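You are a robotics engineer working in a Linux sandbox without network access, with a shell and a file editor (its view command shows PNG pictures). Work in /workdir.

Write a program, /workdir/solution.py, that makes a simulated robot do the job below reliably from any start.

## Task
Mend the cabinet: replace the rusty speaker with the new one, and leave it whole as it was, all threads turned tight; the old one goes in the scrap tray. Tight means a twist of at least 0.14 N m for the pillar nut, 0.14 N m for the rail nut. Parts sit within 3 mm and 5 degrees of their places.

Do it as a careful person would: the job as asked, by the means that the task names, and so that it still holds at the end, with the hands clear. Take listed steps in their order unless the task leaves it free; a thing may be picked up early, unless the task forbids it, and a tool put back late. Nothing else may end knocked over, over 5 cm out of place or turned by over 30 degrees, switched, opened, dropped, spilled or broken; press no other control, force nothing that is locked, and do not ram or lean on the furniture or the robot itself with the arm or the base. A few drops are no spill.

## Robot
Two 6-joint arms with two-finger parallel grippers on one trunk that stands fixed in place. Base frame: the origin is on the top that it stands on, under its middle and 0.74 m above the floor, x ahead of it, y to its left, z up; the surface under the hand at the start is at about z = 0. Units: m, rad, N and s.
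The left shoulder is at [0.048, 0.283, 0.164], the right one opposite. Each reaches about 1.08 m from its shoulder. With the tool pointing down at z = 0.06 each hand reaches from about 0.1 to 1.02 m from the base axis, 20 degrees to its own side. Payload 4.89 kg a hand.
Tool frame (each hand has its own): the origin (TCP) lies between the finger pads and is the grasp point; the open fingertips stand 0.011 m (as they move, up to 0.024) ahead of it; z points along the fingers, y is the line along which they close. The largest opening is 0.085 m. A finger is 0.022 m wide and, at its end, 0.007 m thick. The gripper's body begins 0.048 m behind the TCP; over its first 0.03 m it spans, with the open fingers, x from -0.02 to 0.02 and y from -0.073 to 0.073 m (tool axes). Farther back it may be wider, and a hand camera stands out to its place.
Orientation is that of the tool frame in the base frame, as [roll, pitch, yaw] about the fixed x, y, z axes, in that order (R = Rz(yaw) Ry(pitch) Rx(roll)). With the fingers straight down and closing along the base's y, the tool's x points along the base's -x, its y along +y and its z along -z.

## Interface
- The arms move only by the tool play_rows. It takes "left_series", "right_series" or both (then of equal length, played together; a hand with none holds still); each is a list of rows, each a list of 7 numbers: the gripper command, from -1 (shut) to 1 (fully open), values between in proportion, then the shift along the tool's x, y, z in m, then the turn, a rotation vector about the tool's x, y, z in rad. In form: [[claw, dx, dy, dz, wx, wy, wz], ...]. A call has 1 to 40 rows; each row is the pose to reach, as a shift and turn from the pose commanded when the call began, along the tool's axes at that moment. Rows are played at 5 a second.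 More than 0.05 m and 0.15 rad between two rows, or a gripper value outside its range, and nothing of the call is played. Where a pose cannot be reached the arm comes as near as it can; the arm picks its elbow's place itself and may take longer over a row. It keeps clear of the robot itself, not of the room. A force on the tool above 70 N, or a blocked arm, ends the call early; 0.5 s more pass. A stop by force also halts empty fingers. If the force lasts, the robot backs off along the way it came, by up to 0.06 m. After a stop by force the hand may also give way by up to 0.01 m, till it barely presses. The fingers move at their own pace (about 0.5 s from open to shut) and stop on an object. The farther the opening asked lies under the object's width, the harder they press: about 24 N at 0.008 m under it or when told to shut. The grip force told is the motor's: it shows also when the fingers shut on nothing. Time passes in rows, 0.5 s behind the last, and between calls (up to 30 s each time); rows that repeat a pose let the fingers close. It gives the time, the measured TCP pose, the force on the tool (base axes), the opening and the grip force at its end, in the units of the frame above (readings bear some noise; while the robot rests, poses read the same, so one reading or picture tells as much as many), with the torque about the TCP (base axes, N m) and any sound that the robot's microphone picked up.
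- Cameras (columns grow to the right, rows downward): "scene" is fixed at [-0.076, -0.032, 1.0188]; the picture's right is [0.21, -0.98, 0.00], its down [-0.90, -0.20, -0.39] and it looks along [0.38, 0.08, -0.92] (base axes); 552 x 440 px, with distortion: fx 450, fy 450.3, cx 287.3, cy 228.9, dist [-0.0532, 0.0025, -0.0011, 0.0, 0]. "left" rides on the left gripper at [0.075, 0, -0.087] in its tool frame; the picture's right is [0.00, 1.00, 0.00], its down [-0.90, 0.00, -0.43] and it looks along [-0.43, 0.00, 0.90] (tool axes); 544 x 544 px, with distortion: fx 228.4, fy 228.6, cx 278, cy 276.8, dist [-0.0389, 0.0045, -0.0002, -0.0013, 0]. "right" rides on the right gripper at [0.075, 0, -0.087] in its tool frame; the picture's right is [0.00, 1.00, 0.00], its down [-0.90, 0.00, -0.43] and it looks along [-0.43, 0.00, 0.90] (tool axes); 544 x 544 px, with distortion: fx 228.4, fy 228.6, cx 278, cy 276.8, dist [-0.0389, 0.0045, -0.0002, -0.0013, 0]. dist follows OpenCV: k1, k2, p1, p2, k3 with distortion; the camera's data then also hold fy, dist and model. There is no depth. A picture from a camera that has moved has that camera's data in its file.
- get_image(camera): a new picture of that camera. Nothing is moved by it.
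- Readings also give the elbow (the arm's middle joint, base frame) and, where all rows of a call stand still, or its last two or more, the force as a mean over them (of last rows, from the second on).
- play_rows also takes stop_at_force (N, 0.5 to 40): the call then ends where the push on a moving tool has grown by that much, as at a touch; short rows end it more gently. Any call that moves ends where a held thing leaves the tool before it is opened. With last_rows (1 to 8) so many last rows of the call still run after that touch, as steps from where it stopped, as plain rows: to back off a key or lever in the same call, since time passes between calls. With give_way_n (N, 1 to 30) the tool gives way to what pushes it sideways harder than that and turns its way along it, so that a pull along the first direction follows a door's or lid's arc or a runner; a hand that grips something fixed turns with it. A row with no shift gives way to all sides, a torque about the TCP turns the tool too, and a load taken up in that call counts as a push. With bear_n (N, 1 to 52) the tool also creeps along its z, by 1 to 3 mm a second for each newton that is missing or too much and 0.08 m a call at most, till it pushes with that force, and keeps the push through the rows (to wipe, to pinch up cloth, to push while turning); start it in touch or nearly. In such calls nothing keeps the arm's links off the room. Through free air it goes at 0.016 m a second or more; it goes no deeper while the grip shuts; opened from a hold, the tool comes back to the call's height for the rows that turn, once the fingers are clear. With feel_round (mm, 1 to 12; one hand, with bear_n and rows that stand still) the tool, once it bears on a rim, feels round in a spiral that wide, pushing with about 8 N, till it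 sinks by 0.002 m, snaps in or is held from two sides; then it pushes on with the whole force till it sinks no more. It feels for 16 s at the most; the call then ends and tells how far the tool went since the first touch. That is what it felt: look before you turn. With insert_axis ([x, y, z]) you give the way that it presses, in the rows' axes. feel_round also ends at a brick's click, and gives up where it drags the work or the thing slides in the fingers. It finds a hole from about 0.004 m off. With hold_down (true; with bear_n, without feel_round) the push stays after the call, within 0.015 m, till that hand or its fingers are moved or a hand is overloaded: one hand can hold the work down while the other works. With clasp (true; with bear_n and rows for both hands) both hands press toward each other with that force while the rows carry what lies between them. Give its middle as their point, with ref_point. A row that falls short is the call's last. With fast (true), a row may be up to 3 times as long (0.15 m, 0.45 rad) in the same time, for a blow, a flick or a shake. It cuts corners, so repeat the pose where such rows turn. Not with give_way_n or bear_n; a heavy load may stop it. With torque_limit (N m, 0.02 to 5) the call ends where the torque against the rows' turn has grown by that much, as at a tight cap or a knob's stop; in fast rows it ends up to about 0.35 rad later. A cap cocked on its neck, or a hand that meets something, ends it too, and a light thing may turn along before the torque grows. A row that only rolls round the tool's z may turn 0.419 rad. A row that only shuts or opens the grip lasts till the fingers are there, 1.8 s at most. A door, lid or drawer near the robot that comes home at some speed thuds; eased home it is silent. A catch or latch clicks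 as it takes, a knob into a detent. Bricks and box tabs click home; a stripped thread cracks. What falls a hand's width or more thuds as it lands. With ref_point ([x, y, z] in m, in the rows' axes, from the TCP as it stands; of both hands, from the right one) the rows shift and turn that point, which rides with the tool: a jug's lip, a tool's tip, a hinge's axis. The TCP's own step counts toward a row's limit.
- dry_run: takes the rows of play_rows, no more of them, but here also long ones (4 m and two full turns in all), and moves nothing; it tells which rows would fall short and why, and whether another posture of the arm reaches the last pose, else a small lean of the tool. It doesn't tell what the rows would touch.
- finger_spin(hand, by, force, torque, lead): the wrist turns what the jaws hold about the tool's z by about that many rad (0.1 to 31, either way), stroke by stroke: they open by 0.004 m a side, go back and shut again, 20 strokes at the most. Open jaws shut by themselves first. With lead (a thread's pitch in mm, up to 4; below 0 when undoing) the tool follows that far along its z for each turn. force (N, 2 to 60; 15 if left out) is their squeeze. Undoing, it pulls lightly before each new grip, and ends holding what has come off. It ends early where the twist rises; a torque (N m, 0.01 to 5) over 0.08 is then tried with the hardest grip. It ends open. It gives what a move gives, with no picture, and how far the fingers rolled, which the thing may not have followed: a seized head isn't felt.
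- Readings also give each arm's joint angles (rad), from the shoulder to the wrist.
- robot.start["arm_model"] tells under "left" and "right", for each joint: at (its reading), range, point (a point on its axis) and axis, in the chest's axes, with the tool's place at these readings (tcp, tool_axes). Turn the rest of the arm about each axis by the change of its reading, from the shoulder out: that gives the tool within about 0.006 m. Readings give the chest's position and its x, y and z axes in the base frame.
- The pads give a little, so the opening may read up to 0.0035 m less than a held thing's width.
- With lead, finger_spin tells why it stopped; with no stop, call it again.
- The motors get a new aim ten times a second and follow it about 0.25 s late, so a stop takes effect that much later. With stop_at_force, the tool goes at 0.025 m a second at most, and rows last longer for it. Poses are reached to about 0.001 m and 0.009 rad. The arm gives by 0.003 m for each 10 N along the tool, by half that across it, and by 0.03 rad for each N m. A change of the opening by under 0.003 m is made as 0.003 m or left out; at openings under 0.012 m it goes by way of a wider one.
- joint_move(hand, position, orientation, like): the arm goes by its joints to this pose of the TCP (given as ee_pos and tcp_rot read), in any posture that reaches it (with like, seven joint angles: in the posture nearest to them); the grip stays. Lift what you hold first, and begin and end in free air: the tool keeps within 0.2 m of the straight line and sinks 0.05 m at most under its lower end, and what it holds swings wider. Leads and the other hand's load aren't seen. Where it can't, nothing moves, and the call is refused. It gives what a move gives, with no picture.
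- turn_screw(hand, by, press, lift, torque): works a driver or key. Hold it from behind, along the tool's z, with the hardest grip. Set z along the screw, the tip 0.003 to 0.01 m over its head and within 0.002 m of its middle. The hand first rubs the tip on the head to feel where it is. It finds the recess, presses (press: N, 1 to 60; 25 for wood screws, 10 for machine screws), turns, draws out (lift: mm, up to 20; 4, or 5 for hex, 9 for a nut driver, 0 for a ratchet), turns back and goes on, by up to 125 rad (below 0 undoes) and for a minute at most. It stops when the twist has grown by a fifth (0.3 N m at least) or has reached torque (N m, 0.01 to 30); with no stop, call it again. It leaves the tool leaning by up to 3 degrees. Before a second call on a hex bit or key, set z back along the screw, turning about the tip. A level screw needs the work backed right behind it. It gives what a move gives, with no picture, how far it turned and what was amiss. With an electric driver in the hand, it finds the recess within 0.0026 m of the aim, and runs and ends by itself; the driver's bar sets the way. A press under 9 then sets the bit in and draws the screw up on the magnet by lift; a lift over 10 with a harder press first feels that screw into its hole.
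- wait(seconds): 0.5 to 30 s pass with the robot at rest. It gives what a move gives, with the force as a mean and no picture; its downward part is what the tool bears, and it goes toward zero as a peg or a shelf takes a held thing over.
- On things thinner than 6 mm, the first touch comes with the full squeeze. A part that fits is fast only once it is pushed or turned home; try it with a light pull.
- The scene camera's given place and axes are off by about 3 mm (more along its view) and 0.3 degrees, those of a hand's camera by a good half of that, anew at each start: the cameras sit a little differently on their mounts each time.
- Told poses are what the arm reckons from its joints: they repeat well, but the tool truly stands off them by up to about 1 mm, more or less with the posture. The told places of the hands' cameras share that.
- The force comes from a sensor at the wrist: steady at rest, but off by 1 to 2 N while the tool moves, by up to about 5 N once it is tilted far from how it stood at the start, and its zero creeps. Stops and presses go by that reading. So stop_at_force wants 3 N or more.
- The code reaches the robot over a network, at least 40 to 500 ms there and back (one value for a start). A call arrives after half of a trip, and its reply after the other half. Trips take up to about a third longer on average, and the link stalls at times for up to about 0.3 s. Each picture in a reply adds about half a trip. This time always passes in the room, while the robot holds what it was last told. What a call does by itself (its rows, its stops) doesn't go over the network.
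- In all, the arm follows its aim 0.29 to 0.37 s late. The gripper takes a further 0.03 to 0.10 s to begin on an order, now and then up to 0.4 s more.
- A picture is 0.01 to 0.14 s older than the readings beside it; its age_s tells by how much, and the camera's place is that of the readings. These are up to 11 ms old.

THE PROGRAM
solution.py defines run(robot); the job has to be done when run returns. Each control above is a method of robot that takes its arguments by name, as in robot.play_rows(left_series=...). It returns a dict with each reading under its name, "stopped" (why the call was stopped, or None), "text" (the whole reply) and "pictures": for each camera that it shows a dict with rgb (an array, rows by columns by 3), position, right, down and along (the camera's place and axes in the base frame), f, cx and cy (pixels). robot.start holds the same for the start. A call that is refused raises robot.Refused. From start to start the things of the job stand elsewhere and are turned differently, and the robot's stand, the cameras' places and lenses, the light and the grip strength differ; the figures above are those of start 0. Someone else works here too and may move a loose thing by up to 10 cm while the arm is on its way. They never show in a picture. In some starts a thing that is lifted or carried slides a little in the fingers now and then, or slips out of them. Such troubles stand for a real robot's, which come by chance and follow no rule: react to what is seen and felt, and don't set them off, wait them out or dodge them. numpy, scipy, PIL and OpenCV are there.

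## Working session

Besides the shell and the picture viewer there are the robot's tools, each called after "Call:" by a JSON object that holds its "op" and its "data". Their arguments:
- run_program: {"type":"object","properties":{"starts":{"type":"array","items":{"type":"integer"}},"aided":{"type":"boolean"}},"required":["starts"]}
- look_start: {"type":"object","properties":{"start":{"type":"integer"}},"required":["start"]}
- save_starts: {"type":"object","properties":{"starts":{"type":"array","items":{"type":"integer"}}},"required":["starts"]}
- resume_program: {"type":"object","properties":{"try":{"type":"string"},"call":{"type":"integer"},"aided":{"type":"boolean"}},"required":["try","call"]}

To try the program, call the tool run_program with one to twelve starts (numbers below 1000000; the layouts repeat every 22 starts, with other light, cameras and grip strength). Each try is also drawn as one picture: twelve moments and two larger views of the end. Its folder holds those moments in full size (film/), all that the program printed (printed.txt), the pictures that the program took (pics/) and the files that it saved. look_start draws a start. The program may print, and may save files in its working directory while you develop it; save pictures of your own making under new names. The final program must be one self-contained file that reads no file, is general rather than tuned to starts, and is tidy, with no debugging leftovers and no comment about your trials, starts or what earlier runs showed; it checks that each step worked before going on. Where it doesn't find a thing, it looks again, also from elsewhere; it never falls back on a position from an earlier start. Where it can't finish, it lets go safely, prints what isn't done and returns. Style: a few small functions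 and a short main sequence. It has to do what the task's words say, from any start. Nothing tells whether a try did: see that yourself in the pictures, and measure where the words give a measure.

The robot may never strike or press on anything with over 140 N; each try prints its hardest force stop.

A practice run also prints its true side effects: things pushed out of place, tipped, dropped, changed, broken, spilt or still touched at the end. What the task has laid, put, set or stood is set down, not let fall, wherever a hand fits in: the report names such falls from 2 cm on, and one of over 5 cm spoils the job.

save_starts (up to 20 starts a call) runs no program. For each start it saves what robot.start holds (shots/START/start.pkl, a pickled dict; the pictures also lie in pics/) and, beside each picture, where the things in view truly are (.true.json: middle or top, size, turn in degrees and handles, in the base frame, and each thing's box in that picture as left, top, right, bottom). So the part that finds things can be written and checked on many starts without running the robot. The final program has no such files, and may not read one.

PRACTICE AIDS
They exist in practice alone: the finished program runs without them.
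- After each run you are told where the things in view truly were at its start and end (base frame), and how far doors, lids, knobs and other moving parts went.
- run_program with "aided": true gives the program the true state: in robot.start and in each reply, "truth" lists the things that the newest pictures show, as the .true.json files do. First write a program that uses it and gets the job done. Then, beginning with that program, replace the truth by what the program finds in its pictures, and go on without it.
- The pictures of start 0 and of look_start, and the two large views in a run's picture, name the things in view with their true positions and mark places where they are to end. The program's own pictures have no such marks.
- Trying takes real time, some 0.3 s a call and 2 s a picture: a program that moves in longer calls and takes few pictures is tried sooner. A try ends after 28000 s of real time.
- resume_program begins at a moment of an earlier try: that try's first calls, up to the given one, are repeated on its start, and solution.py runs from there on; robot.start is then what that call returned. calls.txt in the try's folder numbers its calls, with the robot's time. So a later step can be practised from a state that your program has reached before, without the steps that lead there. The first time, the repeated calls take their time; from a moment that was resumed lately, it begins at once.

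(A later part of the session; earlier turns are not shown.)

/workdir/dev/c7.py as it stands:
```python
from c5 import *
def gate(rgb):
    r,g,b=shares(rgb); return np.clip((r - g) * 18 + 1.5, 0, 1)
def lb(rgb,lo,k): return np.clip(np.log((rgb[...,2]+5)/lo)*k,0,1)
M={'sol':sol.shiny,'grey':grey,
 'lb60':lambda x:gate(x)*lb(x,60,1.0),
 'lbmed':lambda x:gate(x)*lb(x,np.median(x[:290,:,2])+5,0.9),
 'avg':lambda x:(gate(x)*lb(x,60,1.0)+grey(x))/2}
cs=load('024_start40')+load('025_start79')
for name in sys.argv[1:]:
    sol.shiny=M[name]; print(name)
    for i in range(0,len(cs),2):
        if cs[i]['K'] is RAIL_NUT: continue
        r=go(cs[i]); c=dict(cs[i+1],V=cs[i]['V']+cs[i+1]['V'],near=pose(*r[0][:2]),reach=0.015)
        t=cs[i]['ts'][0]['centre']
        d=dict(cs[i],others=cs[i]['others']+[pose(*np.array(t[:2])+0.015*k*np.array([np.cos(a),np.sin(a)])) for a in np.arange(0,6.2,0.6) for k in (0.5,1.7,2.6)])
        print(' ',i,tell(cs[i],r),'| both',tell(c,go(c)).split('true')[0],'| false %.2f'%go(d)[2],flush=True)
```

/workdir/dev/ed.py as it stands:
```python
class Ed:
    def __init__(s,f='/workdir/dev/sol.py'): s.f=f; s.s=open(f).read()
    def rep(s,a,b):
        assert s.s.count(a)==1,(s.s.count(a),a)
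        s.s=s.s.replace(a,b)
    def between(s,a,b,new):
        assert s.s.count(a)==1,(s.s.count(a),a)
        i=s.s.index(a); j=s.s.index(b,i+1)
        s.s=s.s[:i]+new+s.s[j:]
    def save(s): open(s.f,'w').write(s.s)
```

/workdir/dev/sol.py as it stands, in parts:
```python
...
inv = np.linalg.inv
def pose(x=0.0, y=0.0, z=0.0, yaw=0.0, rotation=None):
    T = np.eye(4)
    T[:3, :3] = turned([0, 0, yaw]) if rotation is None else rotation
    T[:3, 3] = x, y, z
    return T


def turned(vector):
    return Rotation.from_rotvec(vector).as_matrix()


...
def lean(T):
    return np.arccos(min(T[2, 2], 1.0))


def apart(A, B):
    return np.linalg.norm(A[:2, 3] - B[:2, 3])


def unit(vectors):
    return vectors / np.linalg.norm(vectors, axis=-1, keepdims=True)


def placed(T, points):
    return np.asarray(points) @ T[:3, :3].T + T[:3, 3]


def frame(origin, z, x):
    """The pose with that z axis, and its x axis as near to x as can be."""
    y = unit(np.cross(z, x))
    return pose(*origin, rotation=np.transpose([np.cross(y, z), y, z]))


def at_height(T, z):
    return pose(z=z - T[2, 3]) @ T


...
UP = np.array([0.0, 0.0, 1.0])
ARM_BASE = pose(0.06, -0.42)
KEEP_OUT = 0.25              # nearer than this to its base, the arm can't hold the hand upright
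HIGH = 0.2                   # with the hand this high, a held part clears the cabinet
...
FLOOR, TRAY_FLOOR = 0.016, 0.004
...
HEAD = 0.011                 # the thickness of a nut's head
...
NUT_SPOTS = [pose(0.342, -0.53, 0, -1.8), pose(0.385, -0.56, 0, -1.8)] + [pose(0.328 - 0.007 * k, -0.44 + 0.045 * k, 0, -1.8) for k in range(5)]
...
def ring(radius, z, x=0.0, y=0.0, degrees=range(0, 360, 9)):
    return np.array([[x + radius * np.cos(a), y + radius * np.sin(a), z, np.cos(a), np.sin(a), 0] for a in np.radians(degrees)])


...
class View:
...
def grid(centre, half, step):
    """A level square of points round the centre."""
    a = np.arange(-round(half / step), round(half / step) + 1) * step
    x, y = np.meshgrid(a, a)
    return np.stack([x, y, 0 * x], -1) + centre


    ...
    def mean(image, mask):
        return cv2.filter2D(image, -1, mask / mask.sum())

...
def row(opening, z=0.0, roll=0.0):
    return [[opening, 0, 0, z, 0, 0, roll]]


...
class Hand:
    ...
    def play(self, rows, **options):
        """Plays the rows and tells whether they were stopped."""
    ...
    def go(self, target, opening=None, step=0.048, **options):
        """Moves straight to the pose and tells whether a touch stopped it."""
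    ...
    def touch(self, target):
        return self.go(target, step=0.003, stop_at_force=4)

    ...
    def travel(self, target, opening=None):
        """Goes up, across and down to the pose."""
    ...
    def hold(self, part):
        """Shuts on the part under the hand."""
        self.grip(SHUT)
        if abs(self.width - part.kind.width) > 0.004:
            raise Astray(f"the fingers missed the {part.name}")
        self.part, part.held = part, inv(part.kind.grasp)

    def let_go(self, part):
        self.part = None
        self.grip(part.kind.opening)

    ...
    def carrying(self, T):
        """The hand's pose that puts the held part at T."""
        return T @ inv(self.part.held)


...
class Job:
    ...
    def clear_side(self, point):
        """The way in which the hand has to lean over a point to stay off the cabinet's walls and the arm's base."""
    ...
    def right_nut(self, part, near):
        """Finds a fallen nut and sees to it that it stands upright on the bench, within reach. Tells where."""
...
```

```bash
cd /workdir && cat > /tmp/e.py <<'EOF'
import sys; sys.path.insert(0,'/workdir/dev')
from ed import Ed
e=Ed()
e.between("NUT_SPOTS = ","RAIL_SPOTS",'''NUT_SPOTS = [pose(0.335, -0.55, 0, -1.8), pose(0.385, -0.56, 0, -1.8)] + [pose(0.321 - 0.007 * k, -0.395 + 0.045 * k, 0, -1.8) for k in range(4)]
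NUT_SPOTS += [pose(0.44, -0.57, 0, -2.4), pose(0.6, -0.43, 0, -2.4)]
TURNING_SPOT = pose(0.37, -0.485, 0, -np.pi)
''')
e.rep('''    rests: np.ndarray = None    # the tilts at which a nut can lie on a flat surface
''','''    rests: np.ndarray = None    # the tilts at which a nut can lie on a flat surface
    pitch: float = 0.0          # how far the bench lets the hand pitch over to stand a nut up
''')
e.rep("[0, 47, 90, 180]))","[0, 47, 90, 180]), pitch=1.25)")
e.rep("[0, 84]))","[0, 84]), pitch=1.5)")
e.rep('''def rolls(''','''def crowding(T, blocks):
    """How deep the hand at T would stand in the blocks, each a pose of its top's middle with its half sizes."""
    z = np.arange(-0.02, 0.1, 0.005)
    y = np.interp(z, [-0.02, 0.004, 0.015, 0.022, 0.06], [0.024, 0.034, 0.035, 0.044, 0.066])
    fingers = [np.c_[x + 0 * z, side * y, z] for x in (-0.012, 0.012) for side in (1, -1)]
    points, depth = placed(T, np.vstack([*fingers, ring(0.02, 0.07, 0.075)[:, :3], ring(0.045, 0.2)[:, :3]])), 0.0
    for top, half_x, half_y in blocks:
        x, y, z = placed(inv(top), points).T
        depth += np.clip(np.min([half_x - abs(x), half_y - abs(y), -z], 0) + 0.004, 0, None).sum()
    return depth + 10 * max(KEEP_OUT + 0.005 - apart(T @ pose(z=0.2), ARM_BASE), 0)


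def rolls(''')
e.between("    def clear_side(","    def right_nut(",'''    def other_nuts(self, part):
        """The poses of the tops of all nuts but this one."""
        nuts = [nut for nut in self.rail_nuts + self.pillar_nuts if nut is not part]
        return [(self.cabinet @ nut.home if nut.at is None else nut.at) @ pose(*nut.kind.top) for nut in nuts]

    def head_grasp(self, part, head, axis):
        """The hand's pose across a nut's head that keeps best clear of all else, and its angle to the nut's axis."""
        blocks = [(pose(y=y, z=0.084), 0.134, 0.005) for y in (0.098, -0.098)] + [(pose(x, z=0.084), 0.005, 0.103) for x in (0.128, -0.128)]
        blocks += [(pose(z=0.068), 0.026, 0.026)] + [(pose(z=0.096), 0.139, 0.026)] * (self.rail.at is None)
        blocks = [(self.cabinet @ T, x, y) for T, x, y in blocks] + [(T, 0.012, 0.012) for T in self.other_nuts(part)] + [TRUNK]
        grasps = [frame(head, unit(z), axis - [0.02, 0, 0]) for z in grid(UP, 0.7, 0.07).reshape(-1, 3)]
        return min(((T, np.arccos(np.clip(axis @ T[:3, 2], -1, 1))) for T in grasps),
                   key=lambda g: crowding(g[0] @ pose(z=0.012), blocks) + 0.03 * lean(g[0]) ** 2 + 0.02 * max(g[1] - part.kind.pitch + 0.1, 0))

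    def stand_up(self, part, head, axis):
        """Takes a nut by its head, however it lies, and sets it down as upright as the hand can turn it."""
        hand, kind = self.hand, part.kind
        grasp, angle = self.head_grasp(part, head, axis)
        hand.travel(grasp @ pose(z=0.11), kind.opening + 0.002)
        hand.go(grasp @ pose(z=0.05))
        if hand.go(grasp @ pose(z=0.003), step=0.005, stop_at_force=5):
            hand.play(row(hand.asked, 0.002))
        hand.hold(part)
        depth = (inv(grasp) @ hand.aim)[2, 3]
        part.held = pose(z=-depth, rotation=turned([0, min(angle, kind.pitch), 0])) @ pose(z=HEAD / 2 - kind.top[2])
        hand.go(hand.aim @ pose(z=0.06), step=0.01, stop_at_force=8)
        hand.travel(at_height(TURNING_SPOT, HIGH))
        hand.travel(hand.carrying(pose(z=0.015) @ TURNING_SPOT))
        hand.touch(hand.carrying(pose(z=-0.008) @ TURNING_SPOT))
        hand.let_go(part)
        hand.play(row(hand.asked, 0.04))
        hand.travel(at_height(TURNING_SPOT, HIGH))

''')
e.rep('''        others = [self.cabinet @ nut.home if nut.at is None else nut.at for nut in self.rail_nuts + self.pillar_nuts if nut is not part]
''','''        others = self.other_nuts(part)
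''')
e.rep("ARM_BASE = pose(0.06, -0.42)\n","ARM_BASE, TRUNK = pose(0.06, -0.42), (pose(z=1), 0.07, 0.06)\n")
e.rep('''        return steps.mean(1) - 0.3 * steps.std(1) - taken - 3 * np.minimum(x[:, 2] - FLOOR, 0.02)
''','''        propped = 3 * np.minimum(x[:, 2] - FLOOR, 0.02) + 0.25 * np.minimum(abs(x[:, 3:4] - kind.rests).min(1), 0.25)
        return steps.mean(1) - 0.3 * steps.std(1) - taken - propped
''')
e.save()
EOF
python3 /tmp/e.py; cd dev; python3 c7.py sol; python3 c5.py 026_start79 10 12 14 26 | cut -c1-130; cd ..; cat dev/sol.py dev/dbg.py > solution.py
```

```text
sol
  0 est [309, -308, 31] t0 ['0.62'] true ['[308, -305, 31] t0'] | both est [309, -307, 31] t0 ['0.51']  | false 0.18
  2 est [231, -56, 61] t0 ['0.39'] true ['[231, -56, 55] t0'] | both est [230, -56, 64] t0 ['0.39']  | false 0.38
  4 est [231, -97, 47] t0 ['0.52'] true ['[231, -92, 47] t0'] | both est [231, -97, 47] t0 ['0.41']  | false 0.35
  10 est [353, -427, 9] t84 ['0.70'] true ['[354, -427, 9] t84'] | both est [353, -428, 9] t84 ['0.65']  | false 0.18
  12 est [252, -73, 25] t84 ['0.40'] true ['[255, -72, 25] t84'] | both est [252, -72, 26] t84 ['0.36']  | false 0.32
  14 est [128, 17, 47] t0 ['0.27'] true ['[113, 39, 25] t84'] | both est [133, -8, 25] t84 ['0.29']  | false 0.25
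  16 est [225, 29, 30] t84 ['0.37'] true ['[229, 30, 25] t85'] | both est [226, 28, 28] t84 ['0.33']  | false 0.29
10 est [246, -75, 31] t84 ['0.38'] true ['[250, -76, 25] t84', '[400, -492, 9] t84'] 3.2s
12 est [257, -75, 29] t84 ['0.41'] true ['[258, -76, 25] t84', '[400, -492, 9] t84'] 3.3s
14 est [228, -35, 25] t84 ['0.35'] true ['[258, -76, 25] t84', '[400, -492, 9] t84'] 2.9s
26 est [255, -75, 26] t84 ['0.40'] true ['[258, -76, 25] t84', '[228, 34, 25] t85', '[400, -492, 9] t84'] 3.1s
```

```bash
cd /workdir && cat > /tmp/e.py <<'EOF'
import sys; sys.path.insert(0,'/workdir/dev')
from ed import Ed
e=Ed()
e.rep('''        propped = ''','''        taken += np.linalg.norm(head - axis * (kind.top[2] - HEAD) / 2 - placed(cabinet, FLOOR * UP), axis=1) < 0.054
        propped = ''')
e.save()
EOF
python3 /tmp/e.py; cd dev; (python3 c5.py 026_start79 10 12 14 26 | cut -c1-130 > /tmp/a.txt &) ; python3 c7.py sol; cat /tmp/a.txt; cd ..; cp dev/sol.py dev/sol_v5.py; cat dev/sol.py dev/dbg.py > solution.py
```

```text
sol
  0 est [309, -308, 31] t0 ['0.62'] true ['[308, -305, 31] t0'] | both est [309, -307, 31] t0 ['0.51']  | false 0.20
  2 est [231, -56, 61] t0 ['0.38'] true ['[231, -56, 55] t0'] | both est [230, -56, 63] t0 ['0.38']  | false 0.23
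  4 est [231, -97, 47] t0 ['0.52'] true ['[231, -92, 47] t0'] | both est [231, -97, 47] t0 ['0.41']  | false 0.30
  10 est [353, -427, 9] t84 ['0.70'] true ['[354, -427, 9] t84'] | both est [353, -428, 9] t84 ['0.65']  | false 0.18
  12 est [252, -72, 26] t84 ['0.40'] true ['[255, -72, 25] t84'] | both est [252, -72, 25] t84 ['0.36']  | false 0.29
  14 est [128, 17, 47] t0 ['0.27'] true ['[113, 39, 25] t84'] | both est [111, 35, 25] t84 ['0.28']  | false 0.25
  16 est [226, 29, 31] t84 ['0.38'] true ['[229, 30, 25] t85'] | both est [226, 28, 28] t84 ['0.33']  | false 0.29
10 est [246, -75, 30] t84 ['0.38'] true ['[250, -76, 25] t84', '[400, -492, 9] t84'] 2.9s
12 est [258, -75, 29] t84 ['0.41'] true ['[258, -76, 25] t84', '[400, -492, 9] t84'] 3.0s
14 est [256, -76, 25] t84 ['0.40'] true ['[258, -76, 25] t84', '[400, -492, 9] t84'] 2.7s
26 est [255, -75, 25] t84 ['0.40'] true ['[258, -76, 25] t84', '[228, 34, 25] t85', '[400, -492, 9] t84'] 2.8s
```

Call:
{"op": "run_program", "data": {"starts": [81,82,83,84]}}

```text
start 81: the program ran to its end; ended at 1419 s after 613 calls; force stops 0; side effects: none; picture: runs/027_start81/film.png
truly, at the start (base frame, m): practice cabinet middle [0.217, -0.032, 0.054], turned -97.0 degrees; new speaker middle [0.029, 0.207, 0.026], turned -87.0 degrees; back rail middle [0.204, -0.031, 0.09], turned -97.0 degrees; pillar nut middle [0.167, 0.016, 0.05], turned -97.0 degrees; pillar nut middle [0.251, 0.006, 0.05], turned -97.0 degrees; pillar nut middle [0.157, -0.067, 0.05], turned -97.0 degrees; pillar nut middle [0.241, -0.077, 0.05], turned -97.0 degrees; rail nut middle [0.219, 0.097, 0.104], turned -97.0 degrees; rail nut middle [0.188, -0.159, 0.104], turned -97.0 degrees; rusty speaker middle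 [0.204, -0.031, 0.042], turned -97.0 degrees; scrap tray top [0.243, 0.25, 0.004], turned -90.0 degrees; leaflet middle [0.512, -0.075, 0.133], turned -77.0 degrees
truly, at the end (base frame, m): practice cabinet middle [0.215, -0.034, 0.054], turned -97.0 degrees; new speaker middle [0.203, -0.033, 0.042], turned -97.0 degrees; back rail middle [0.202, -0.033, 0.09], turned -97.0 degrees; pillar nut middle [0.166, 0.014, 0.05], turned -76.0 degrees; pillar nut middle [0.249, 0.004, 0.05], turned -81.0 degrees; pillar nut middle [0.155, -0.069, 0.05], turned -100.0 degrees; pillar nut middle [0.238, -0.08, 0.05], turned -98.0 degrees; rail nut middle [0.37, -0.485, 0.01], turned 90.0 degrees; rail nut middle [0.186, -0.161, 0.104], turned -70.0 degrees; rusty speaker middle [0.243, 0.249, 0.03], turned -90.0 degrees; scrap tray top [0.243, 0.25, 0.004], turned -90.0 degrees
the fingers missed the rail nut
Stopped: the hand did not get where it was sent. Not done: install rail nut

start 82: the program ran to its end; ended at 1247 s after 612 calls; force stops 0; side effects: none; picture: runs/027_start82/film.png
truly, at the start (base frame, m): practice cabinet middle [0.201, -0.047, 0.054], turned -89.0 degrees; new speaker middle [0.07, 0.19, 0.026], turned -99.0 degrees; back rail middle [0.188, -0.047, 0.09], turned -89.0 degrees; pillar nut middle [0.145, -0.006, 0.05], turned -89.0 degrees; pillar nut middle [0.229, -0.004, 0.05], turned -89.0 degrees; pillar nut middle [0.147, -0.09, 0.05], turned -89.0 degrees; pillar nut middle [0.231, -0.088, 0.05], turned -89.0 degrees; rail nut middle [0.185, 0.082, 0.104], turned -89.0 degrees; rail nut middle [0.191, -0.176, 0.104], turned -89.0 degrees; rusty speaker middle [0.188, -0.047, 0.042], turned -89.0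 degrees; scrap tray top [0.243, 0.25, 0.004], turned -90.0 degrees; leaflet middle [0.548, 0.067, 0.133], turned -92.0 degrees
truly, at the end (base frame, m): practice cabinet middle [0.198, -0.054, 0.054], turned -89.0 degrees; new speaker middle [0.186, -0.055, 0.042], turned -89.0 degrees; back rail middle [0.185, -0.054, 0.09], turned -89.0 degrees; pillar nut middle [0.142, -0.013, 0.05], turned -74.0 degrees; pillar nut middle [0.226, -0.011, 0.05], turned -73.0 degrees; pillar nut middle [0.144, -0.097, 0.05], turned -74.0 degrees; pillar nut middle [0.228, -0.095, 0.05], turned -69.0 degrees; rail nut middle [0.387, -0.561, 0.009], turned -38.0 degrees; rail nut middle [0.337, -0.549, 0.009], turned 119.0 degrees; rusty speaker middle [0.242, 0.249, 0.03], turned -90.0 degrees; scrap tray top [0.243, 0.25, 0.004], turned -90.0 degrees
the rail nut doesn't come free
the rail nut doesn't go onto its studs
Stopped: the hand did not get where it was sent. Not done: install rail nut, install rail nut

start 83: the program ran to its end; ended at 1482 s after 611 calls; force stops 0; side effects: none; picture: runs/027_start83/film.png
truly, at the start (base frame, m): practice cabinet middle [0.204, -0.055, 0.054], turned -97.0 degrees; new speaker middle [0.063, 0.197, 0.026], turned -78.0 degrees; back rail middle [0.192, -0.054, 0.09], turned -97.0 degrees; pillar nut middle [0.155, -0.007, 0.05], turned -97.0 degrees; pillar nut middle [0.238, -0.017, 0.05], turned -97.0 degrees; pillar nut middle [0.145, -0.09, 0.05], turned -97.0 degrees; pillar nut middle [0.228, -0.1, 0.05], turned -97.0 degrees; rail nut middle [0.207, 0.074, 0.104], turned -97.0 degrees; rail nut middle [0.176, -0.182, 0.104], turned -97.0 degrees; rusty speaker middle [0.192, -0.054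, 0.042], turned -97.0 degrees; scrap tray top [0.243, 0.25, 0.004], turned -90.0 degrees; leaflet middle [0.548, -0.001, 0.133], turned -84.0 degrees; scrap tray middle [0.243, 0.25, 0.014], turned -90.0 degrees
truly, at the end (base frame, m): practice cabinet middle [0.202, -0.055, 0.054], turned -97.0 degrees; new speaker middle [0.189, -0.054, 0.042], turned -97.0 degrees; back rail middle [0.189, -0.053, 0.09], turned -97.0 degrees; pillar nut middle [0.153, -0.007, 0.05], turned -75.0 degrees; pillar nut middle [0.237, -0.017, 0.05], turned -101.0 degrees; pillar nut middle [0.143, -0.09, 0.05], turned -77.0 degrees; pillar nut middle [0.226, -0.101, 0.05], turned -77.0 degrees; rail nut middle [0.206, 0.074, 0.104], turned -90.0 degrees; rail nut middle [0.174, -0.182, 0.104], turned -100.0 degrees; rusty speaker middle [0.243, 0.25, 0.03], turned -90.0 degrees; scrap tray top [0.243, 0.25, 0.004], turned -90.0 degrees; scrap tray middle [0.243, 0.25, 0.014], turned -90.0 degrees; leaflet middle [0.548, -0.001, 0.133], turned -84.0 degrees
The speaker is replaced and all nuts are tight.

start 84: the program ran to its end; ended at 1539 s after 597 calls; force stops 0; side effects: none; picture: runs/027_start84/film.png
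truly, at the start (base frame, m): practice cabinet middle [0.204, -0.012, 0.054], turned -92.0 degrees; new speaker middle [0.072, 0.261, 0.026], turned -92.0 degrees; back rail middle [0.191, -0.012, 0.09], turned -92.0 degrees; pillar nut middle [0.151, 0.032, 0.05], turned -92.0 degrees; pillar nut middle [0.235, 0.029, 0.05], turned -92.0 degrees; pillar nut middle [0.148, -0.052, 0.05], turned -92.0 degrees; pillar nut middle [0.231, -0.055, 0.05], turned -92.0 degrees; rail nut middle [0.196, 0.117, 0.104], turned -92.0 degrees; rail nut middle [0.186, -0.14, 0.104], turned -92.0 degrees; rusty speaker middle [0.191, -0.012, 0.042], turned -92.0 degrees; scrap tray top [0.243, 0.25, 0.004], turned -90.0 degrees; leaflet middle [0.539, -0.083, 0.133], turned -87.0 degrees; scrap tray middle [0.243, 0.25, 0.014], turned -90.0 degrees
truly, at the end (base frame, m): practice cabinet middle [0.202, -0.016, 0.054], turned -93.0 degrees; new speaker middle [0.19, -0.016, 0.042], turned -93.0 degrees; back rail middle [0.189, -0.016, 0.09], turned -92.0 degrees; pillar nut middle [0.15, 0.028, 0.05], turned -68.0 degrees; pillar nut middle [0.234, 0.025, 0.05], turned -85.0 degrees; pillar nut middle [0.146, -0.056, 0.05], turned -90.0 degrees; pillar nut middle [0.23, -0.059, 0.05], turned -88.0 degrees; rail nut middle [0.195, 0.113, 0.104], turned -96.0 degrees; rail nut middle [0.184, -0.144, 0.104], turned -69.0 degrees; rusty speaker middle [0.242, 0.25, 0.03], turned -90.0 degrees; scrap tray top [0.243, 0.25, 0.004], turned -90.0 degrees; scrap tray middle [0.243, 0.25, 0.014], turned -90.0 degrees; leaflet middle [0.539, -0.083, 0.133], turned -87.0 degrees
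The speaker is replaced and all nuts are tight.
```

```bash
cd /workdir; grep -v "= fit\|= agree" runs/027_start81/log.txt | grep -B14 -A200 "fingers missed" | grep -v "look_round" | cut -c1-190
```

```text
555 travel.go.play t1300 [390.1,-557.4,241.4] q-1.79 F [-0.6,0.4,0.3] T [-0.1,-0.12,0.0] w32.0 g0   
556 search.look.picture LOOK 
    = bore [385.75, -559.71, 17.0]
    = refine (385.8 -559.7 0.0 | 0.00 0.00 -103.13)
    = find (385.8 -559.7 0.0 | 0.00 0.00 -103.13)
557 travel.go.play t1302 [385.9,-559.1,200.3] q-1.80 F [-0.7,0.2,0.6] T [-0.03,-0.12,0.02] w32.0 g0   
558 travel.go.play t1303 [385.6,-559.9,109.9] q-1.80 F [-0.6,0.1,0.5] T [-0.02,-0.11,0.01] w32.0 g0   
559 pick_up.look.picture LOOK 
    = bore [385.84, -559.4, 17.0]
    = refine (385.8 -559.4 0.0 | 0.00 0.00 -103.13)
    = find (385.8 -559.4 0.0 | 0.00 0.00 -103.13)
560 pick_up.go.play t1305 [386.0,-559.2,47.6] q-1.80 F [-0.3,0.2,0.7] T [-0.03,-0.06,0.01] w32.0 g0   
561 pick_up.go.play t1306 [386.2,-559.8,27.3] q-1.80 F [-0.8,-0.5,0.1] T [0.07,-0.11,0.03] w32.0 g0 {'stop_at_force': 8}  
562 hold.grip.play t1308 [386.1,-559.8,27.2] q-1.80 F [-0.7,-0.1,0.2] T [0.0,-0.09,0.01] w0.0 g28   
PRINT the fingers missed the rail nut
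563 let_go.grip.play t1309 [386.1,-559.8,27.2] q-1.80 F [-0.7,-0.0,0.2] T [0.01,-0.11,0.02] w32.0 g0   
564 rise.go.play t1311 [385.9,-559.6,200.2] q-1.80 F [-0.3,-0.2,-0.3] T [0.02,-0.05,-0.01] w32.0 g0   
565 travel.go.play t1313 [385.6,-559.0,289.9] q-1.00 F [-0.7,0.6,-0.1] T [-0.1,-0.12,-0.01] w32.0 g0   
    = locate_nut [445.26, -492.41, 11.87] [628.98, 373.18, 682.0] 0.83
571 travel.go.play t1325 [445.4,-492.0,200.1] q-4.20 F [-0.1,-0.5,-0.1] T [0.05,-0.03,0.0] w32.0 g0   
572 travel.go.play t1327 [445.5,-492.2,150.9] q-4.20 F [-0.6,-0.1,0.4] T [0.01,-0.11,0.01] w32.0 g0   
    = locate_nut [445.29, -492.64, 11.87] [472.34, 558.36, 682.0] 0.85
578 rise.go.play t1341 [444.3,-492.4,199.9] q-1.00 F [-0.4,-0.3,-0.2] T [0.06,-0.08,0.0] w32.0 g0   
579 travel.go.play t1346 [444.5,-492.5,199.6] q-3.75 F [-0.5,-0.2,0.1] T [0.03,-0.09,-0.01] w34.7 g0   
580 travel.go.play t1350 [444.6,-492.5,199.7] q-5.39 F [-0.8,-0.6,-0.1] T [0.08,-0.12,0.01] w34.7 g0   
581 travel.go.play t1351 [445.0,-492.8,122.1] q-5.39 F [-0.6,0.3,0.4] T [-0.05,-0.09,0.03] w34.7 g0   
582 stand_up.go.play t1352 [445.3,-492.9,61.8] q-5.39 F [-0.9,0.1,0.5] T [-0.03,-0.15,0.0] w34.7 g0   
583 stand_up.go.play t1355 [445.8,-493.2,23.1] q-5.39 F [0.2,-0.3,1.1] T [0.01,-0.1,-0.02] w34.7 g0 {'stop_at_force': 5} STOP10: the force on the tool changed by as much 
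584 right_nut.stand_up.play t1356 [445.5,-493.2,25.0] q-5.39 F [-0.3,-0.5,0.5] T [0.07,-0.05,0.01] w34.7 g0   
585 hold.grip.play t1358 [445.6,-493.2,25.1] q-5.39 F [-0.3,-0.3,0.7] T [0.07,-0.08,0.01] w22.3 g37   
586 stand_up.go.play t1361 [445.1,-492.8,84.9] q-5.39 F [-0.1,-0.2,-0.2] T [0.02,-0.02,-0.02] w22.3 g37 {'stop_at_force': 8}  
587 rise.go.play t1363 [444.8,-492.8,199.5] q-5.39 F [-0.8,0.0,-0.6] T [-0.01,-0.14,-0.02] w22.3 g37   
588 travel.go.play t1367 [369.5,-484.6,199.2] q-3.14 F [-0.5,-0.3,0.5] T [0.05,-0.08,0.0] w22.3 g37   
589 travel.go.play t1369 [378.8,-484.9,199.8] q-3.26 F [-2.2,-1.5,1.3] T [0.14,-0.31,-0.22] w22.3 g37   
590 travel.go.play t1371 [379.2,-485.3,35.2] q-3.26 F [-2.3,-1.8,1.8] T [0.16,-0.4,-0.22] w22.3 g37   
591 touch.go.play t1373 [379.1,-485.4,24.4] q-3.26 F [-2.1,-1.5,2.7] T [0.09,-0.34,-0.16] w22.0 g37 {'stop_at_force': 4} STOP6: the force on the tool changed by as much  
592 let_go.grip.play t1374 [379.1,-485.4,24.3] q-3.26 F [-2.4,-1.2,1.7] T [0.06,-0.35,-0.12] w32.0 g0   
593 right_nut.stand_up.play t1375 [408.6,-484.8,52.2] q-3.25 F [-2.9,-1.2,0.7] T [0.1,-0.3,-0.18] w32.0 g0   
594 rise.go.play t1377 [408.2,-484.7,199.9] q-3.25 F [-2.7,-1.6,1.1] T [0.13,-0.33,-0.21] w32.0 g0   
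595 travel.go.play t1379 [370.5,-484.7,200.0] q-3.14 F [-0.3,-0.4,0.7] T [0.05,-0.05,0.0] w32.0 g0   
596 travel.go.play t1382 [370.0,-484.3,289.9] q-4.20 F [-0.6,-0.5,-0.7] T [0.05,-0.11,-0.01] w32.0 g0   
    = locate_nut [373.68, -484.91, 11.87] [678.92, 271.93, 682.0] 0.62
602 travel.go.play t1394 [373.1,-484.8,200.3] q-1.00 F [-1.0,-0.5,1.0] T [0.06,-0.15,0.0] w32.0 g0   
603 travel.go.play t1395 [372.9,-484.6,150.1] q-1.00 F [-0.3,-0.6,0.8] T [0.08,-0.04,0.0] w32.0 g0   
    = locate_nut [373.16, -485.14, 11.87] [722.5, 113.45, 682.0] 0.69
609 rise.go.play t1410 [373.5,-484.9,200.0] q-4.20 F [-0.3,-0.5,0.0] T [0.06,-0.06,-0.02] w32.0 g0   
610 travel.go.play t1414 [373.8,-485.0,199.6] q-1.47 F [-0.6,-0.3,-0.1] T [0.03,-0.1,-0.01] w34.7 g0   
611 travel.go.play t1416 [374.0,-483.8,199.4] q-0.71 F [-0.4,-0.1,-0.2] T [0.0,-0.08,0.0] w34.7 g0   
612 travel.go.play t1418 [374.1,-483.8,199.3] q-0.71 F [-0.6,-0.4,-0.3] T [0.05,-0.1,-0.01] w34.7 g0   
PRINT Stopped: the hand did not get where it was sent. Not done: install rail nut
613 rise.go.play t1419 [374.0,-482.6,299.9] q-0.70 F [-0.5,0.1,-0.3] T [-0.01,-0.08,-0.02] w34.7 g0   
```

```bash
cd /workdir && grep -v "= fit\|= agree" runs/027_start82/log.txt | grep -B42 -A200 "doesn't come free" | grep -v "look_round.go" | cut -c1-210
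```

```text
513 pick_up.look.picture LOOK 
    = bore [334.9, -550.03, 17.0]
    = refine (334.9 -550.0 0.0 | 0.00 0.00 -103.13)
    = find (334.9 -550.0 0.0 | 0.00 0.00 -103.13)
514 pick_up.go.play t1098 [335.1,-549.3,47.1] q-1.80 F [1.3,-0.9,0.9] T [0.11,0.18,0.01] w32.5 g0   
515 pick_up.go.play t1100 [335.4,-549.7,26.9] q-1.80 F [1.5,-1.3,0.4] T [0.16,0.23,0.0] w32.5 g0 {'stop_at_force': 8}  
516 hold.grip.play t1102 [335.4,-549.7,27.0] q-1.80 F [1.3,-1.1,0.7] T [0.13,0.22,0.01] w23.5 g25   
517 move.pick_up.picture LOOK 
    = bore [335.24, -549.75, 17.0]
    = refine (335.2 -549.8 0.0 | 0.00 0.00 -103.13)
518 lift.go.play t1104 [335.2,-550.0,52.4] q-1.80 F [1.1,-1.0,-0.6] T [0.13,0.15,-0.02] w23.5 g24 {'stop_at_force': 6}  
519 move.put_in.play t1105 [335.2,-550.0,52.2] q-1.80 F [1.1,-1.1,-0.5] T [0.13,0.13,-0.03] w23.5 g24   
520 rise.go.play t1106 [335.0,-550.1,199.8] q-1.80 F [0.9,-1.2,-0.2] T [0.16,0.12,-0.02] w23.5 g25   
521 travel.go.play t1109 [187.7,-48.2,200.6] q-1.55 F [1.4,-1.3,0.0] T [0.19,0.19,0.01] w23.5 g25   
522 find_cabinet.look.picture LOOK 
    = bore [187.75, -48.49, 190.81]
    = in_hand (-0.3 -0.4 -26.9 | -0.34 0.26 -0.04)
523 line_up.go.play t1111 [191.6,-177.7,142.2] q-1.54 F [1.1,-0.9,0.3] T [0.1,0.17,0.0] w23.5 g25   
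524 line_up.look.picture LOOK 
    = bore [191.47, -177.89, 131.93]
    = in_hand (-0.3 -0.4 -27.0 | -0.34 0.26 -0.04)
525 line_up.go.play t1112 [190.7,-178.5,142.8] q-1.55 F [1.3,-0.9,-0.1] T [0.11,0.18,0.01] w23.5 g25   
526 line_up.look.picture LOOK 
    = bore [190.86, -178.72, 132.67]
    = in_hand (-0.3 -0.4 -26.9 | -0.34 0.26 -0.04)
527 line_up.go.play t1113 [190.5,-177.8,142.7] q-1.54 F [1.5,-1.0,0.3] T [0.12,0.22,-0.01] w23.5 g24   
528 line_up.look.picture LOOK 
    = bore [190.24, -177.89, 132.8]
    = in_hand (-0.3 -0.4 -26.9 | -0.34 0.26 -0.04)
529 line_up.go.play t1114 [190.8,-179.1,142.8] q-1.55 F [1.1,-1.3,-0.1] T [0.19,0.15,-0.01] w23.5 g25   
530 line_up.look.picture LOOK 
    = bore [190.49, -179.14, 132.67]
    = in_hand (-0.3 -0.4 -26.8 | -0.34 0.26 -0.04)
531 touch.go.play t1116 [190.4,-178.2,131.9] q-1.55 F [1.1,-1.2,-0.3] T [0.15,0.2,0.0] w23.5 g24 {'stop_at_force': 4} STOP5: the force on the tool changed by as much  
532 put_in.put_over_studs.play t1134 [186.6,-181.7,126.2] q-1.63 F [1.0,-0.5,4.8] T [0.28,0.23,-0.14] w22.7 g25 {'bear_n': 6, 'feel_round': 3}  ['tool went since the first touch: [-0.0031, -0.0036, -0.0011]']
533 put_over_studs.look.picture LOOK 
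    = bore [186.45, -180.37, 116.17]
    = in_hand (-0.3 -0.4 -25.3 | -0.34 0.26 -0.04)
534 move.put_in.play t1136 [185.4,-181.8,125.6] q-3.19 F [-9.6,8.7,9.2] T [0.21,0.16,0.03] w22.5 g25   
535 put_in.on_thread.play t1137 [185.8,-182.3,125.6] q-3.19 F [-7.7,8.3,3.7] T [0.23,0.33,-0.01] w22.5 g25   
536 lift.go.play t1138 [187.2,-183.8,125.7] q-3.19 F [1.2,-1.8,0.0] T [-0.04,0.11,-0.02] w22.5 g25 {'stop_at_force': 6} STOP2: the force on the tool changed by as much  
537 lift.go.play t1139 [187.2,-183.7,125.8] q-3.20 F [2.2,-3.5,-5.5] T [-0.07,0.08,0.0] w22.5 g25   
PRINT the rail nut doesn't come free
538 let_go.grip.play t1141 [187.2,-183.7,125.7] q-3.19 F [0.7,-0.8,0.0] T [0.12,0.11,0.0] w32.5 g0   
539 rise.go.play t1142 [187.2,-183.2,200.1] q-3.19 F [1.4,-0.8,-0.1] T [0.1,0.22,-0.03] w32.5 g0   
540 travel.go.play t1145 [187.3,-50.4,199.9] q-1.54 F [1.3,-1.5,0.3] T [0.2,0.17,0.0] w32.5 g0   
541 find_cabinet.look.picture LOOK 
542 travel.go.play t1146 [187.9,-176.9,200.1] q-1.55 F [1.4,-0.5,0.1] T [0.05,0.2,-0.02] w32.5 g0   
543 travel.go.play t1147 [187.4,-177.6,162.8] q-1.55 F [0.9,-1.1,0.7] T [0.14,0.13,0.0] w32.0 g0   
544 take_out.look.picture LOOK 
    = bore [187.92, -184.17, 117.8]
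    = refine (187.9 -184.2 100.8 | 0.00 0.00 -88.75)
545 take_out.go.play t1150 [188.1,-183.1,128.2] q-1.55 F [0.8,-1.2,0.4] T [0.16,0.13,0.0] w32.0 g0 {'stop_at_force': 8}  
546 take_out.unscrew.play t1151 [188.2,-183.1,128.3] q-1.55 F [1.0,-1.3,0.6] T [0.15,0.17,0.0] w32.0 g0   
547 take_out.unscrew.play t1159 [188.4,-183.3,131.0] q0.32 F [0.9,-1.1,-0.1] T [0.17,0.17,-0.02] w22.5 g25   
548 unscrew.on_thread.play t1160 [188.3,-183.4,132.7] q0.32 F [1.0,-0.9,-0.3] T [0.12,0.17,-0.02] w22.5 g24   
549 hold.grip.play t1161 [188.3,-183.4,132.7] q0.32 F [1.1,-0.9,-0.3] T [0.11,0.16,-0.02] w22.5 g24   
550 lift.go.play t1163 [187.9,-183.6,157.1] q0.32 F [1.2,-1.0,-0.5] T [0.12,0.16,-0.04] w22.5 g24 {'stop_at_force': 6}  
551 take_out.roll.play t1165 [187.9,-183.8,157.3] q-1.55 F [0.8,-1.3,-0.4] T [0.16,0.11,-0.03] w22.5 g25   
552 move.put_in.play t1166 [187.9,-183.8,157.3] q-1.55 F [1.1,-1.2,-0.3] T [0.14,0.11,-0.04] w22.5 g25   
553 rise.go.play t1167 [188.2,-183.7,199.6] q-1.55 F [1.1,-0.7,-0.6] T [0.08,0.16,-0.02] w22.5 g25   
554 travel.go.play t1168 [185.4,-46.8,200.1] q-1.55 F [1.2,-1.0,0.3] T [0.16,0.17,0.01] w22.5 g26   
555 find_cabinet.look.picture LOOK 
    = bore [185.25, -46.73, 190.18]
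    = in_hand (0.0 0.0 -26.7 | 0.00 0.00 0.00)
556 line_up.go.play t1170 [188.4,-173.6,141.5] q-1.55 F [1.0,-0.4,0.2] T [0.06,0.14,0.0] w22.5 g25   
557 line_up.look.picture LOOK 
    = bore [188.15, -173.75, 131.7]
    = in_hand (0.0 0.0 -26.6 | 0.00 0.00 0.00)
558 touch.go.play t1172 [188.4,-173.7,130.0] q-1.55 F [1.4,-0.7,0.1] T [0.07,0.2,0.0] w22.5 g25 {'stop_at_force': 4}  
559 put_over_studs.look.picture LOOK 
    = bore [188.26, -174.26, 120.38]
    = in_hand (0.0 0.0 -26.6 | 0.00 0.00 0.00)
560 touch.go.play t1173 [188.5,-173.8,128.3] q-1.55 F [1.2,-0.5,1.7] T [0.08,0.14,0.01] w22.5 g25 {'stop_at_force': 4} STOP3: the force on the tool changed by as much  
561 move.put_in.play t1175 [188.9,-174.8,128.0] q-3.12 F [2.4,-4.4,0.9] T [0.01,0.18,0.01] w22.5 g25   
562 put_in.on_thread.play t1176 [188.8,-174.5,129.3] q-3.12 F [1.1,-3.6,0.4] T [0.02,0.17,0.0] w22.5 g24   
563 lift.go.play t1178 [188.3,-173.9,154.5] q-3.12 F [1.4,-0.7,-0.4] T [0.08,0.2,-0.01] w22.5 g24 {'stop_at_force': 6}  
564 rise.go.play t1179 [188.4,-174.1,199.6] q-3.12 F [1.2,-0.9,-0.5] T [0.11,0.14,-0.02] w22.5 g25   
565 travel.go.play t1182 [185.2,-45.1,199.8] q-1.55 F [1.0,-1.2,0.3] T [0.17,0.14,-0.02] w22.5 g25   
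566 find_cabinet.look.picture LOOK 
    = bore [184.82, -45.6, 190.05]
    = in_hand (0.0 0.0 -26.6 | 0.00 0.00 0.00)
567 line_up.go.play t1184 [188.1,-173.3,141.3] q-1.55 F [1.1,-0.3,0.6] T [0.01,0.18,-0.01] w22.5 g25   
568 line_up.look.picture LOOK 
    = bore [187.72, -173.33, 131.98]
    = in_hand (0.0 0.0 -26.5 | 0.00 0.00 0.00)
569 touch.go.play t1185 [188.1,-173.3,129.3] q-1.55 F [1.2,-1.2,0.5] T [0.16,0.17,0.02] w22.5 g25 {'stop_at_force': 4}  
570 put_over_studs.look.picture LOOK 
    = bore [187.79, -173.68, 119.32]
    = in_hand (0.0 0.0 -26.7 | 0.00 0.00 0.00)
571 touch.go.play t1187 [188.0,-173.2,128.2] q-1.55 F [1.3,-0.9,1.2] T [0.14,0.13,0.01] w22.5 g25 {'stop_at_force': 4} STOP2: the force on the tool changed by as much  
572 move.put_in.play t1188 [189.1,-175.0,127.9] q-3.13 F [4.1,-6.1,3.0] T [-0.03,0.1,0.04] w22.5 g24   
573 put_in.on_thread.play t1190 [188.4,-174.4,129.5] q-3.12 F [1.7,-4.4,0.7] T [0.0,0.22,-0.02] w22.5 g25   
574 lift.go.play t1191 [188.4,-173.5,154.6] q-3.12 F [0.9,-1.1,-0.5] T [0.13,0.13,-0.02] w22.5 g24 {'stop_at_force': 6}  
575 rise.go.play t1192 [188.3,-173.5,199.3] q-3.12 F [1.2,-1.0,-0.1] T [0.13,0.17,-0.02] w22.5 g24   
576 travel.go.play t1195 [184.8,-45.6,200.3] q-1.55 F [0.9,-1.4,0.1] T [0.19,0.1,-0.02] w22.5 g25   
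577 find_cabinet.look.picture LOOK 
    = bore [184.4, -46.17, 190.39]
    = in_hand (0.0 0.0 -26.7 | 0.00 0.00 0.00)
578 line_up.go.play t1197 [188.0,-173.2,142.4] q-1.55 F [1.0,-0.5,0.6] T [0.06,0.18,-0.01] w22.5 g24   
579 line_up.look.picture LOOK 
    = bore [187.71, -173.55, 132.61]
    = in_hand (0.0 0.0 -26.6 | 0.00 0.00 0.00)
580 touch.go.play t1199 [188.8,-173.7,129.3] q-1.55 F [1.0,-1.0,0.6] T [0.13,0.13,-0.01] w22.5 g25 {'stop_at_force': 4}  
581 put_over_studs.look.picture LOOK 
    = bore [188.66, -174.14, 119.75]
    = in_hand (0.0 0.0 -26.6 | 0.00 0.00 0.00)
582 touch.go.play t1200 [188.6,-173.6,128.1] q-1.55 F [1.1,-0.7,1.3] T [0.09,0.12,-0.01] w22.5 g25 {'stop_at_force': 4} STOP3: the force on the tool changed by as much  
583 move.put_in.play t1202 [189.7,-174.9,128.1] q-3.12 F [2.4,-4.4,3.3] T [0.01,0.08,0.02] w22.5 g25   
584 put_in.on_thread.play t1203 [188.5,-174.0,129.6] q-3.12 F [1.4,-3.5,0.7] T [0.07,0.13,0.01] w22.5 g25   
585 lift.go.play t1205 [188.2,-174.3,154.1] q-3.12 F [1.2,-1.0,-0.1] T [0.13,0.16,-0.04] w22.5 g25 {'stop_at_force': 6}  
586 rise.go.play t1206 [188.3,-174.4,199.9] q-3.12 F [1.1,-1.0,0.0] T [0.12,0.17,-0.03] w22.5 g24   
587 travel.go.play t1208 [333.6,-550.6,199.4] q-1.81 F [1.1,-0.5,0.4] T [0.04,0.15,0.0] w22.5 g25   
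588 set_down.look.picture LOOK 
    = bore [333.32, -550.99, 189.67]
    = in_hand (0.0 0.0 -26.4 | 0.00 0.00 0.00)
589 set_down.go.play t1210 [335.7,-548.6,38.7] q-1.80 F [1.4,-1.3,0.7] T [0.15,0.2,0.01] w22.5 g25   
590 touch.go.play t1212 [336.1,-549.5,27.1] q-1.80 F [1.4,-1.2,1.4] T [0.13,0.18,0.01] w22.5 g24 {'stop_at_force': 4} STOP6: the force on the tool changed by as much  
591 let_go.grip.play t1213 [336.0,-549.5,27.1] q-1.80 F [1.3,-1.0,0.9] T [0.14,0.18,0.01] w32.5 g0   
592 rise.go.play t1214 [336.0,-548.3,119.9] q-1.80 F [0.9,-1.2,-0.3] T [0.16,0.13,-0.02] w32.5 g0   
593 set_down.look.picture LOOK 
    = bore [336.27, -549.09, 17.0]
    = refine (336.3 -549.1 0.0 | 0.00 0.00 -103.13)
    = stands_at True
PRINT the rail nut doesn't go onto its studs
594 let_go.grip.play t1216 [336.0,-548.4,119.9] q-1.80 F [1.0,-1.4,-0.2] T [0.18,0.13,-0.01] w32.5 g0   
595 rise.go.play t1217 [335.9,-549.2,199.9] q-1.80 F [1.1,-1.0,-0.2] T [0.12,0.16,-0.03] w32.5 g0   
596 travel.go.play t1219 [336.0,-549.7,290.1] q-1.00 F [0.9,-1.1,-0.3] T [0.15,0.13,-0.03] w32.5 g0   
597 right_nut.look_round.picture LOOK 
599 right_nut.look_round.picture LOOK 
601 right_nut.look_round.picture LOOK 
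    = locate_nut [336.5, -548.89, 11.87] [187.2, 706.99, 682.0] 0.75
602 travel.go.play t1229 [336.4,-548.6,200.3] q-4.20 F [1.3,-1.0,1.1] T [0.12,0.2,0.0] w32.5 g0   
603 travel.go.play t1230 [336.6,-547.5,150.3] q-4.20 F [1.4,-1.2,0.6] T [0.13,0.21,0.0] w32.5 g0   
604 right_nut.look_round.picture LOOK 
606 right_nut.look_round.picture LOOK 
608 right_nut.look_round.picture LOOK 
    = locate_nut [336.63, -549.0, 11.87] [730.77, 29.12, 682.0] 0.77
609 rise.go.play t1243 [336.2,-548.8,199.4] q-1.01 F [1.1,-1.5,0.0] T [0.21,0.14,-0.03] w32.5 g0   
610 travel.go.play t1244 [336.4,-548.2,199.5] q-0.97 F [1.0,-1.1,0.0] T [0.13,0.13,0.0] w32.5 g0   
611 travel.go.play t1245 [337.5,-548.1,199.5] q-0.97 F [1.1,-1.2,0.1] T [0.16,0.16,-0.02] w32.5 g0   
PRINT Stopped: the hand did not get where it was sent. Not done: install rail nut, install rail nut
612 rise.go.play t1246 [337.1,-547.2,299.8] q-0.97 F [1.3,-1.2,-0.1] T [0.15,0.18,-0.02] w32.5 g0   
```

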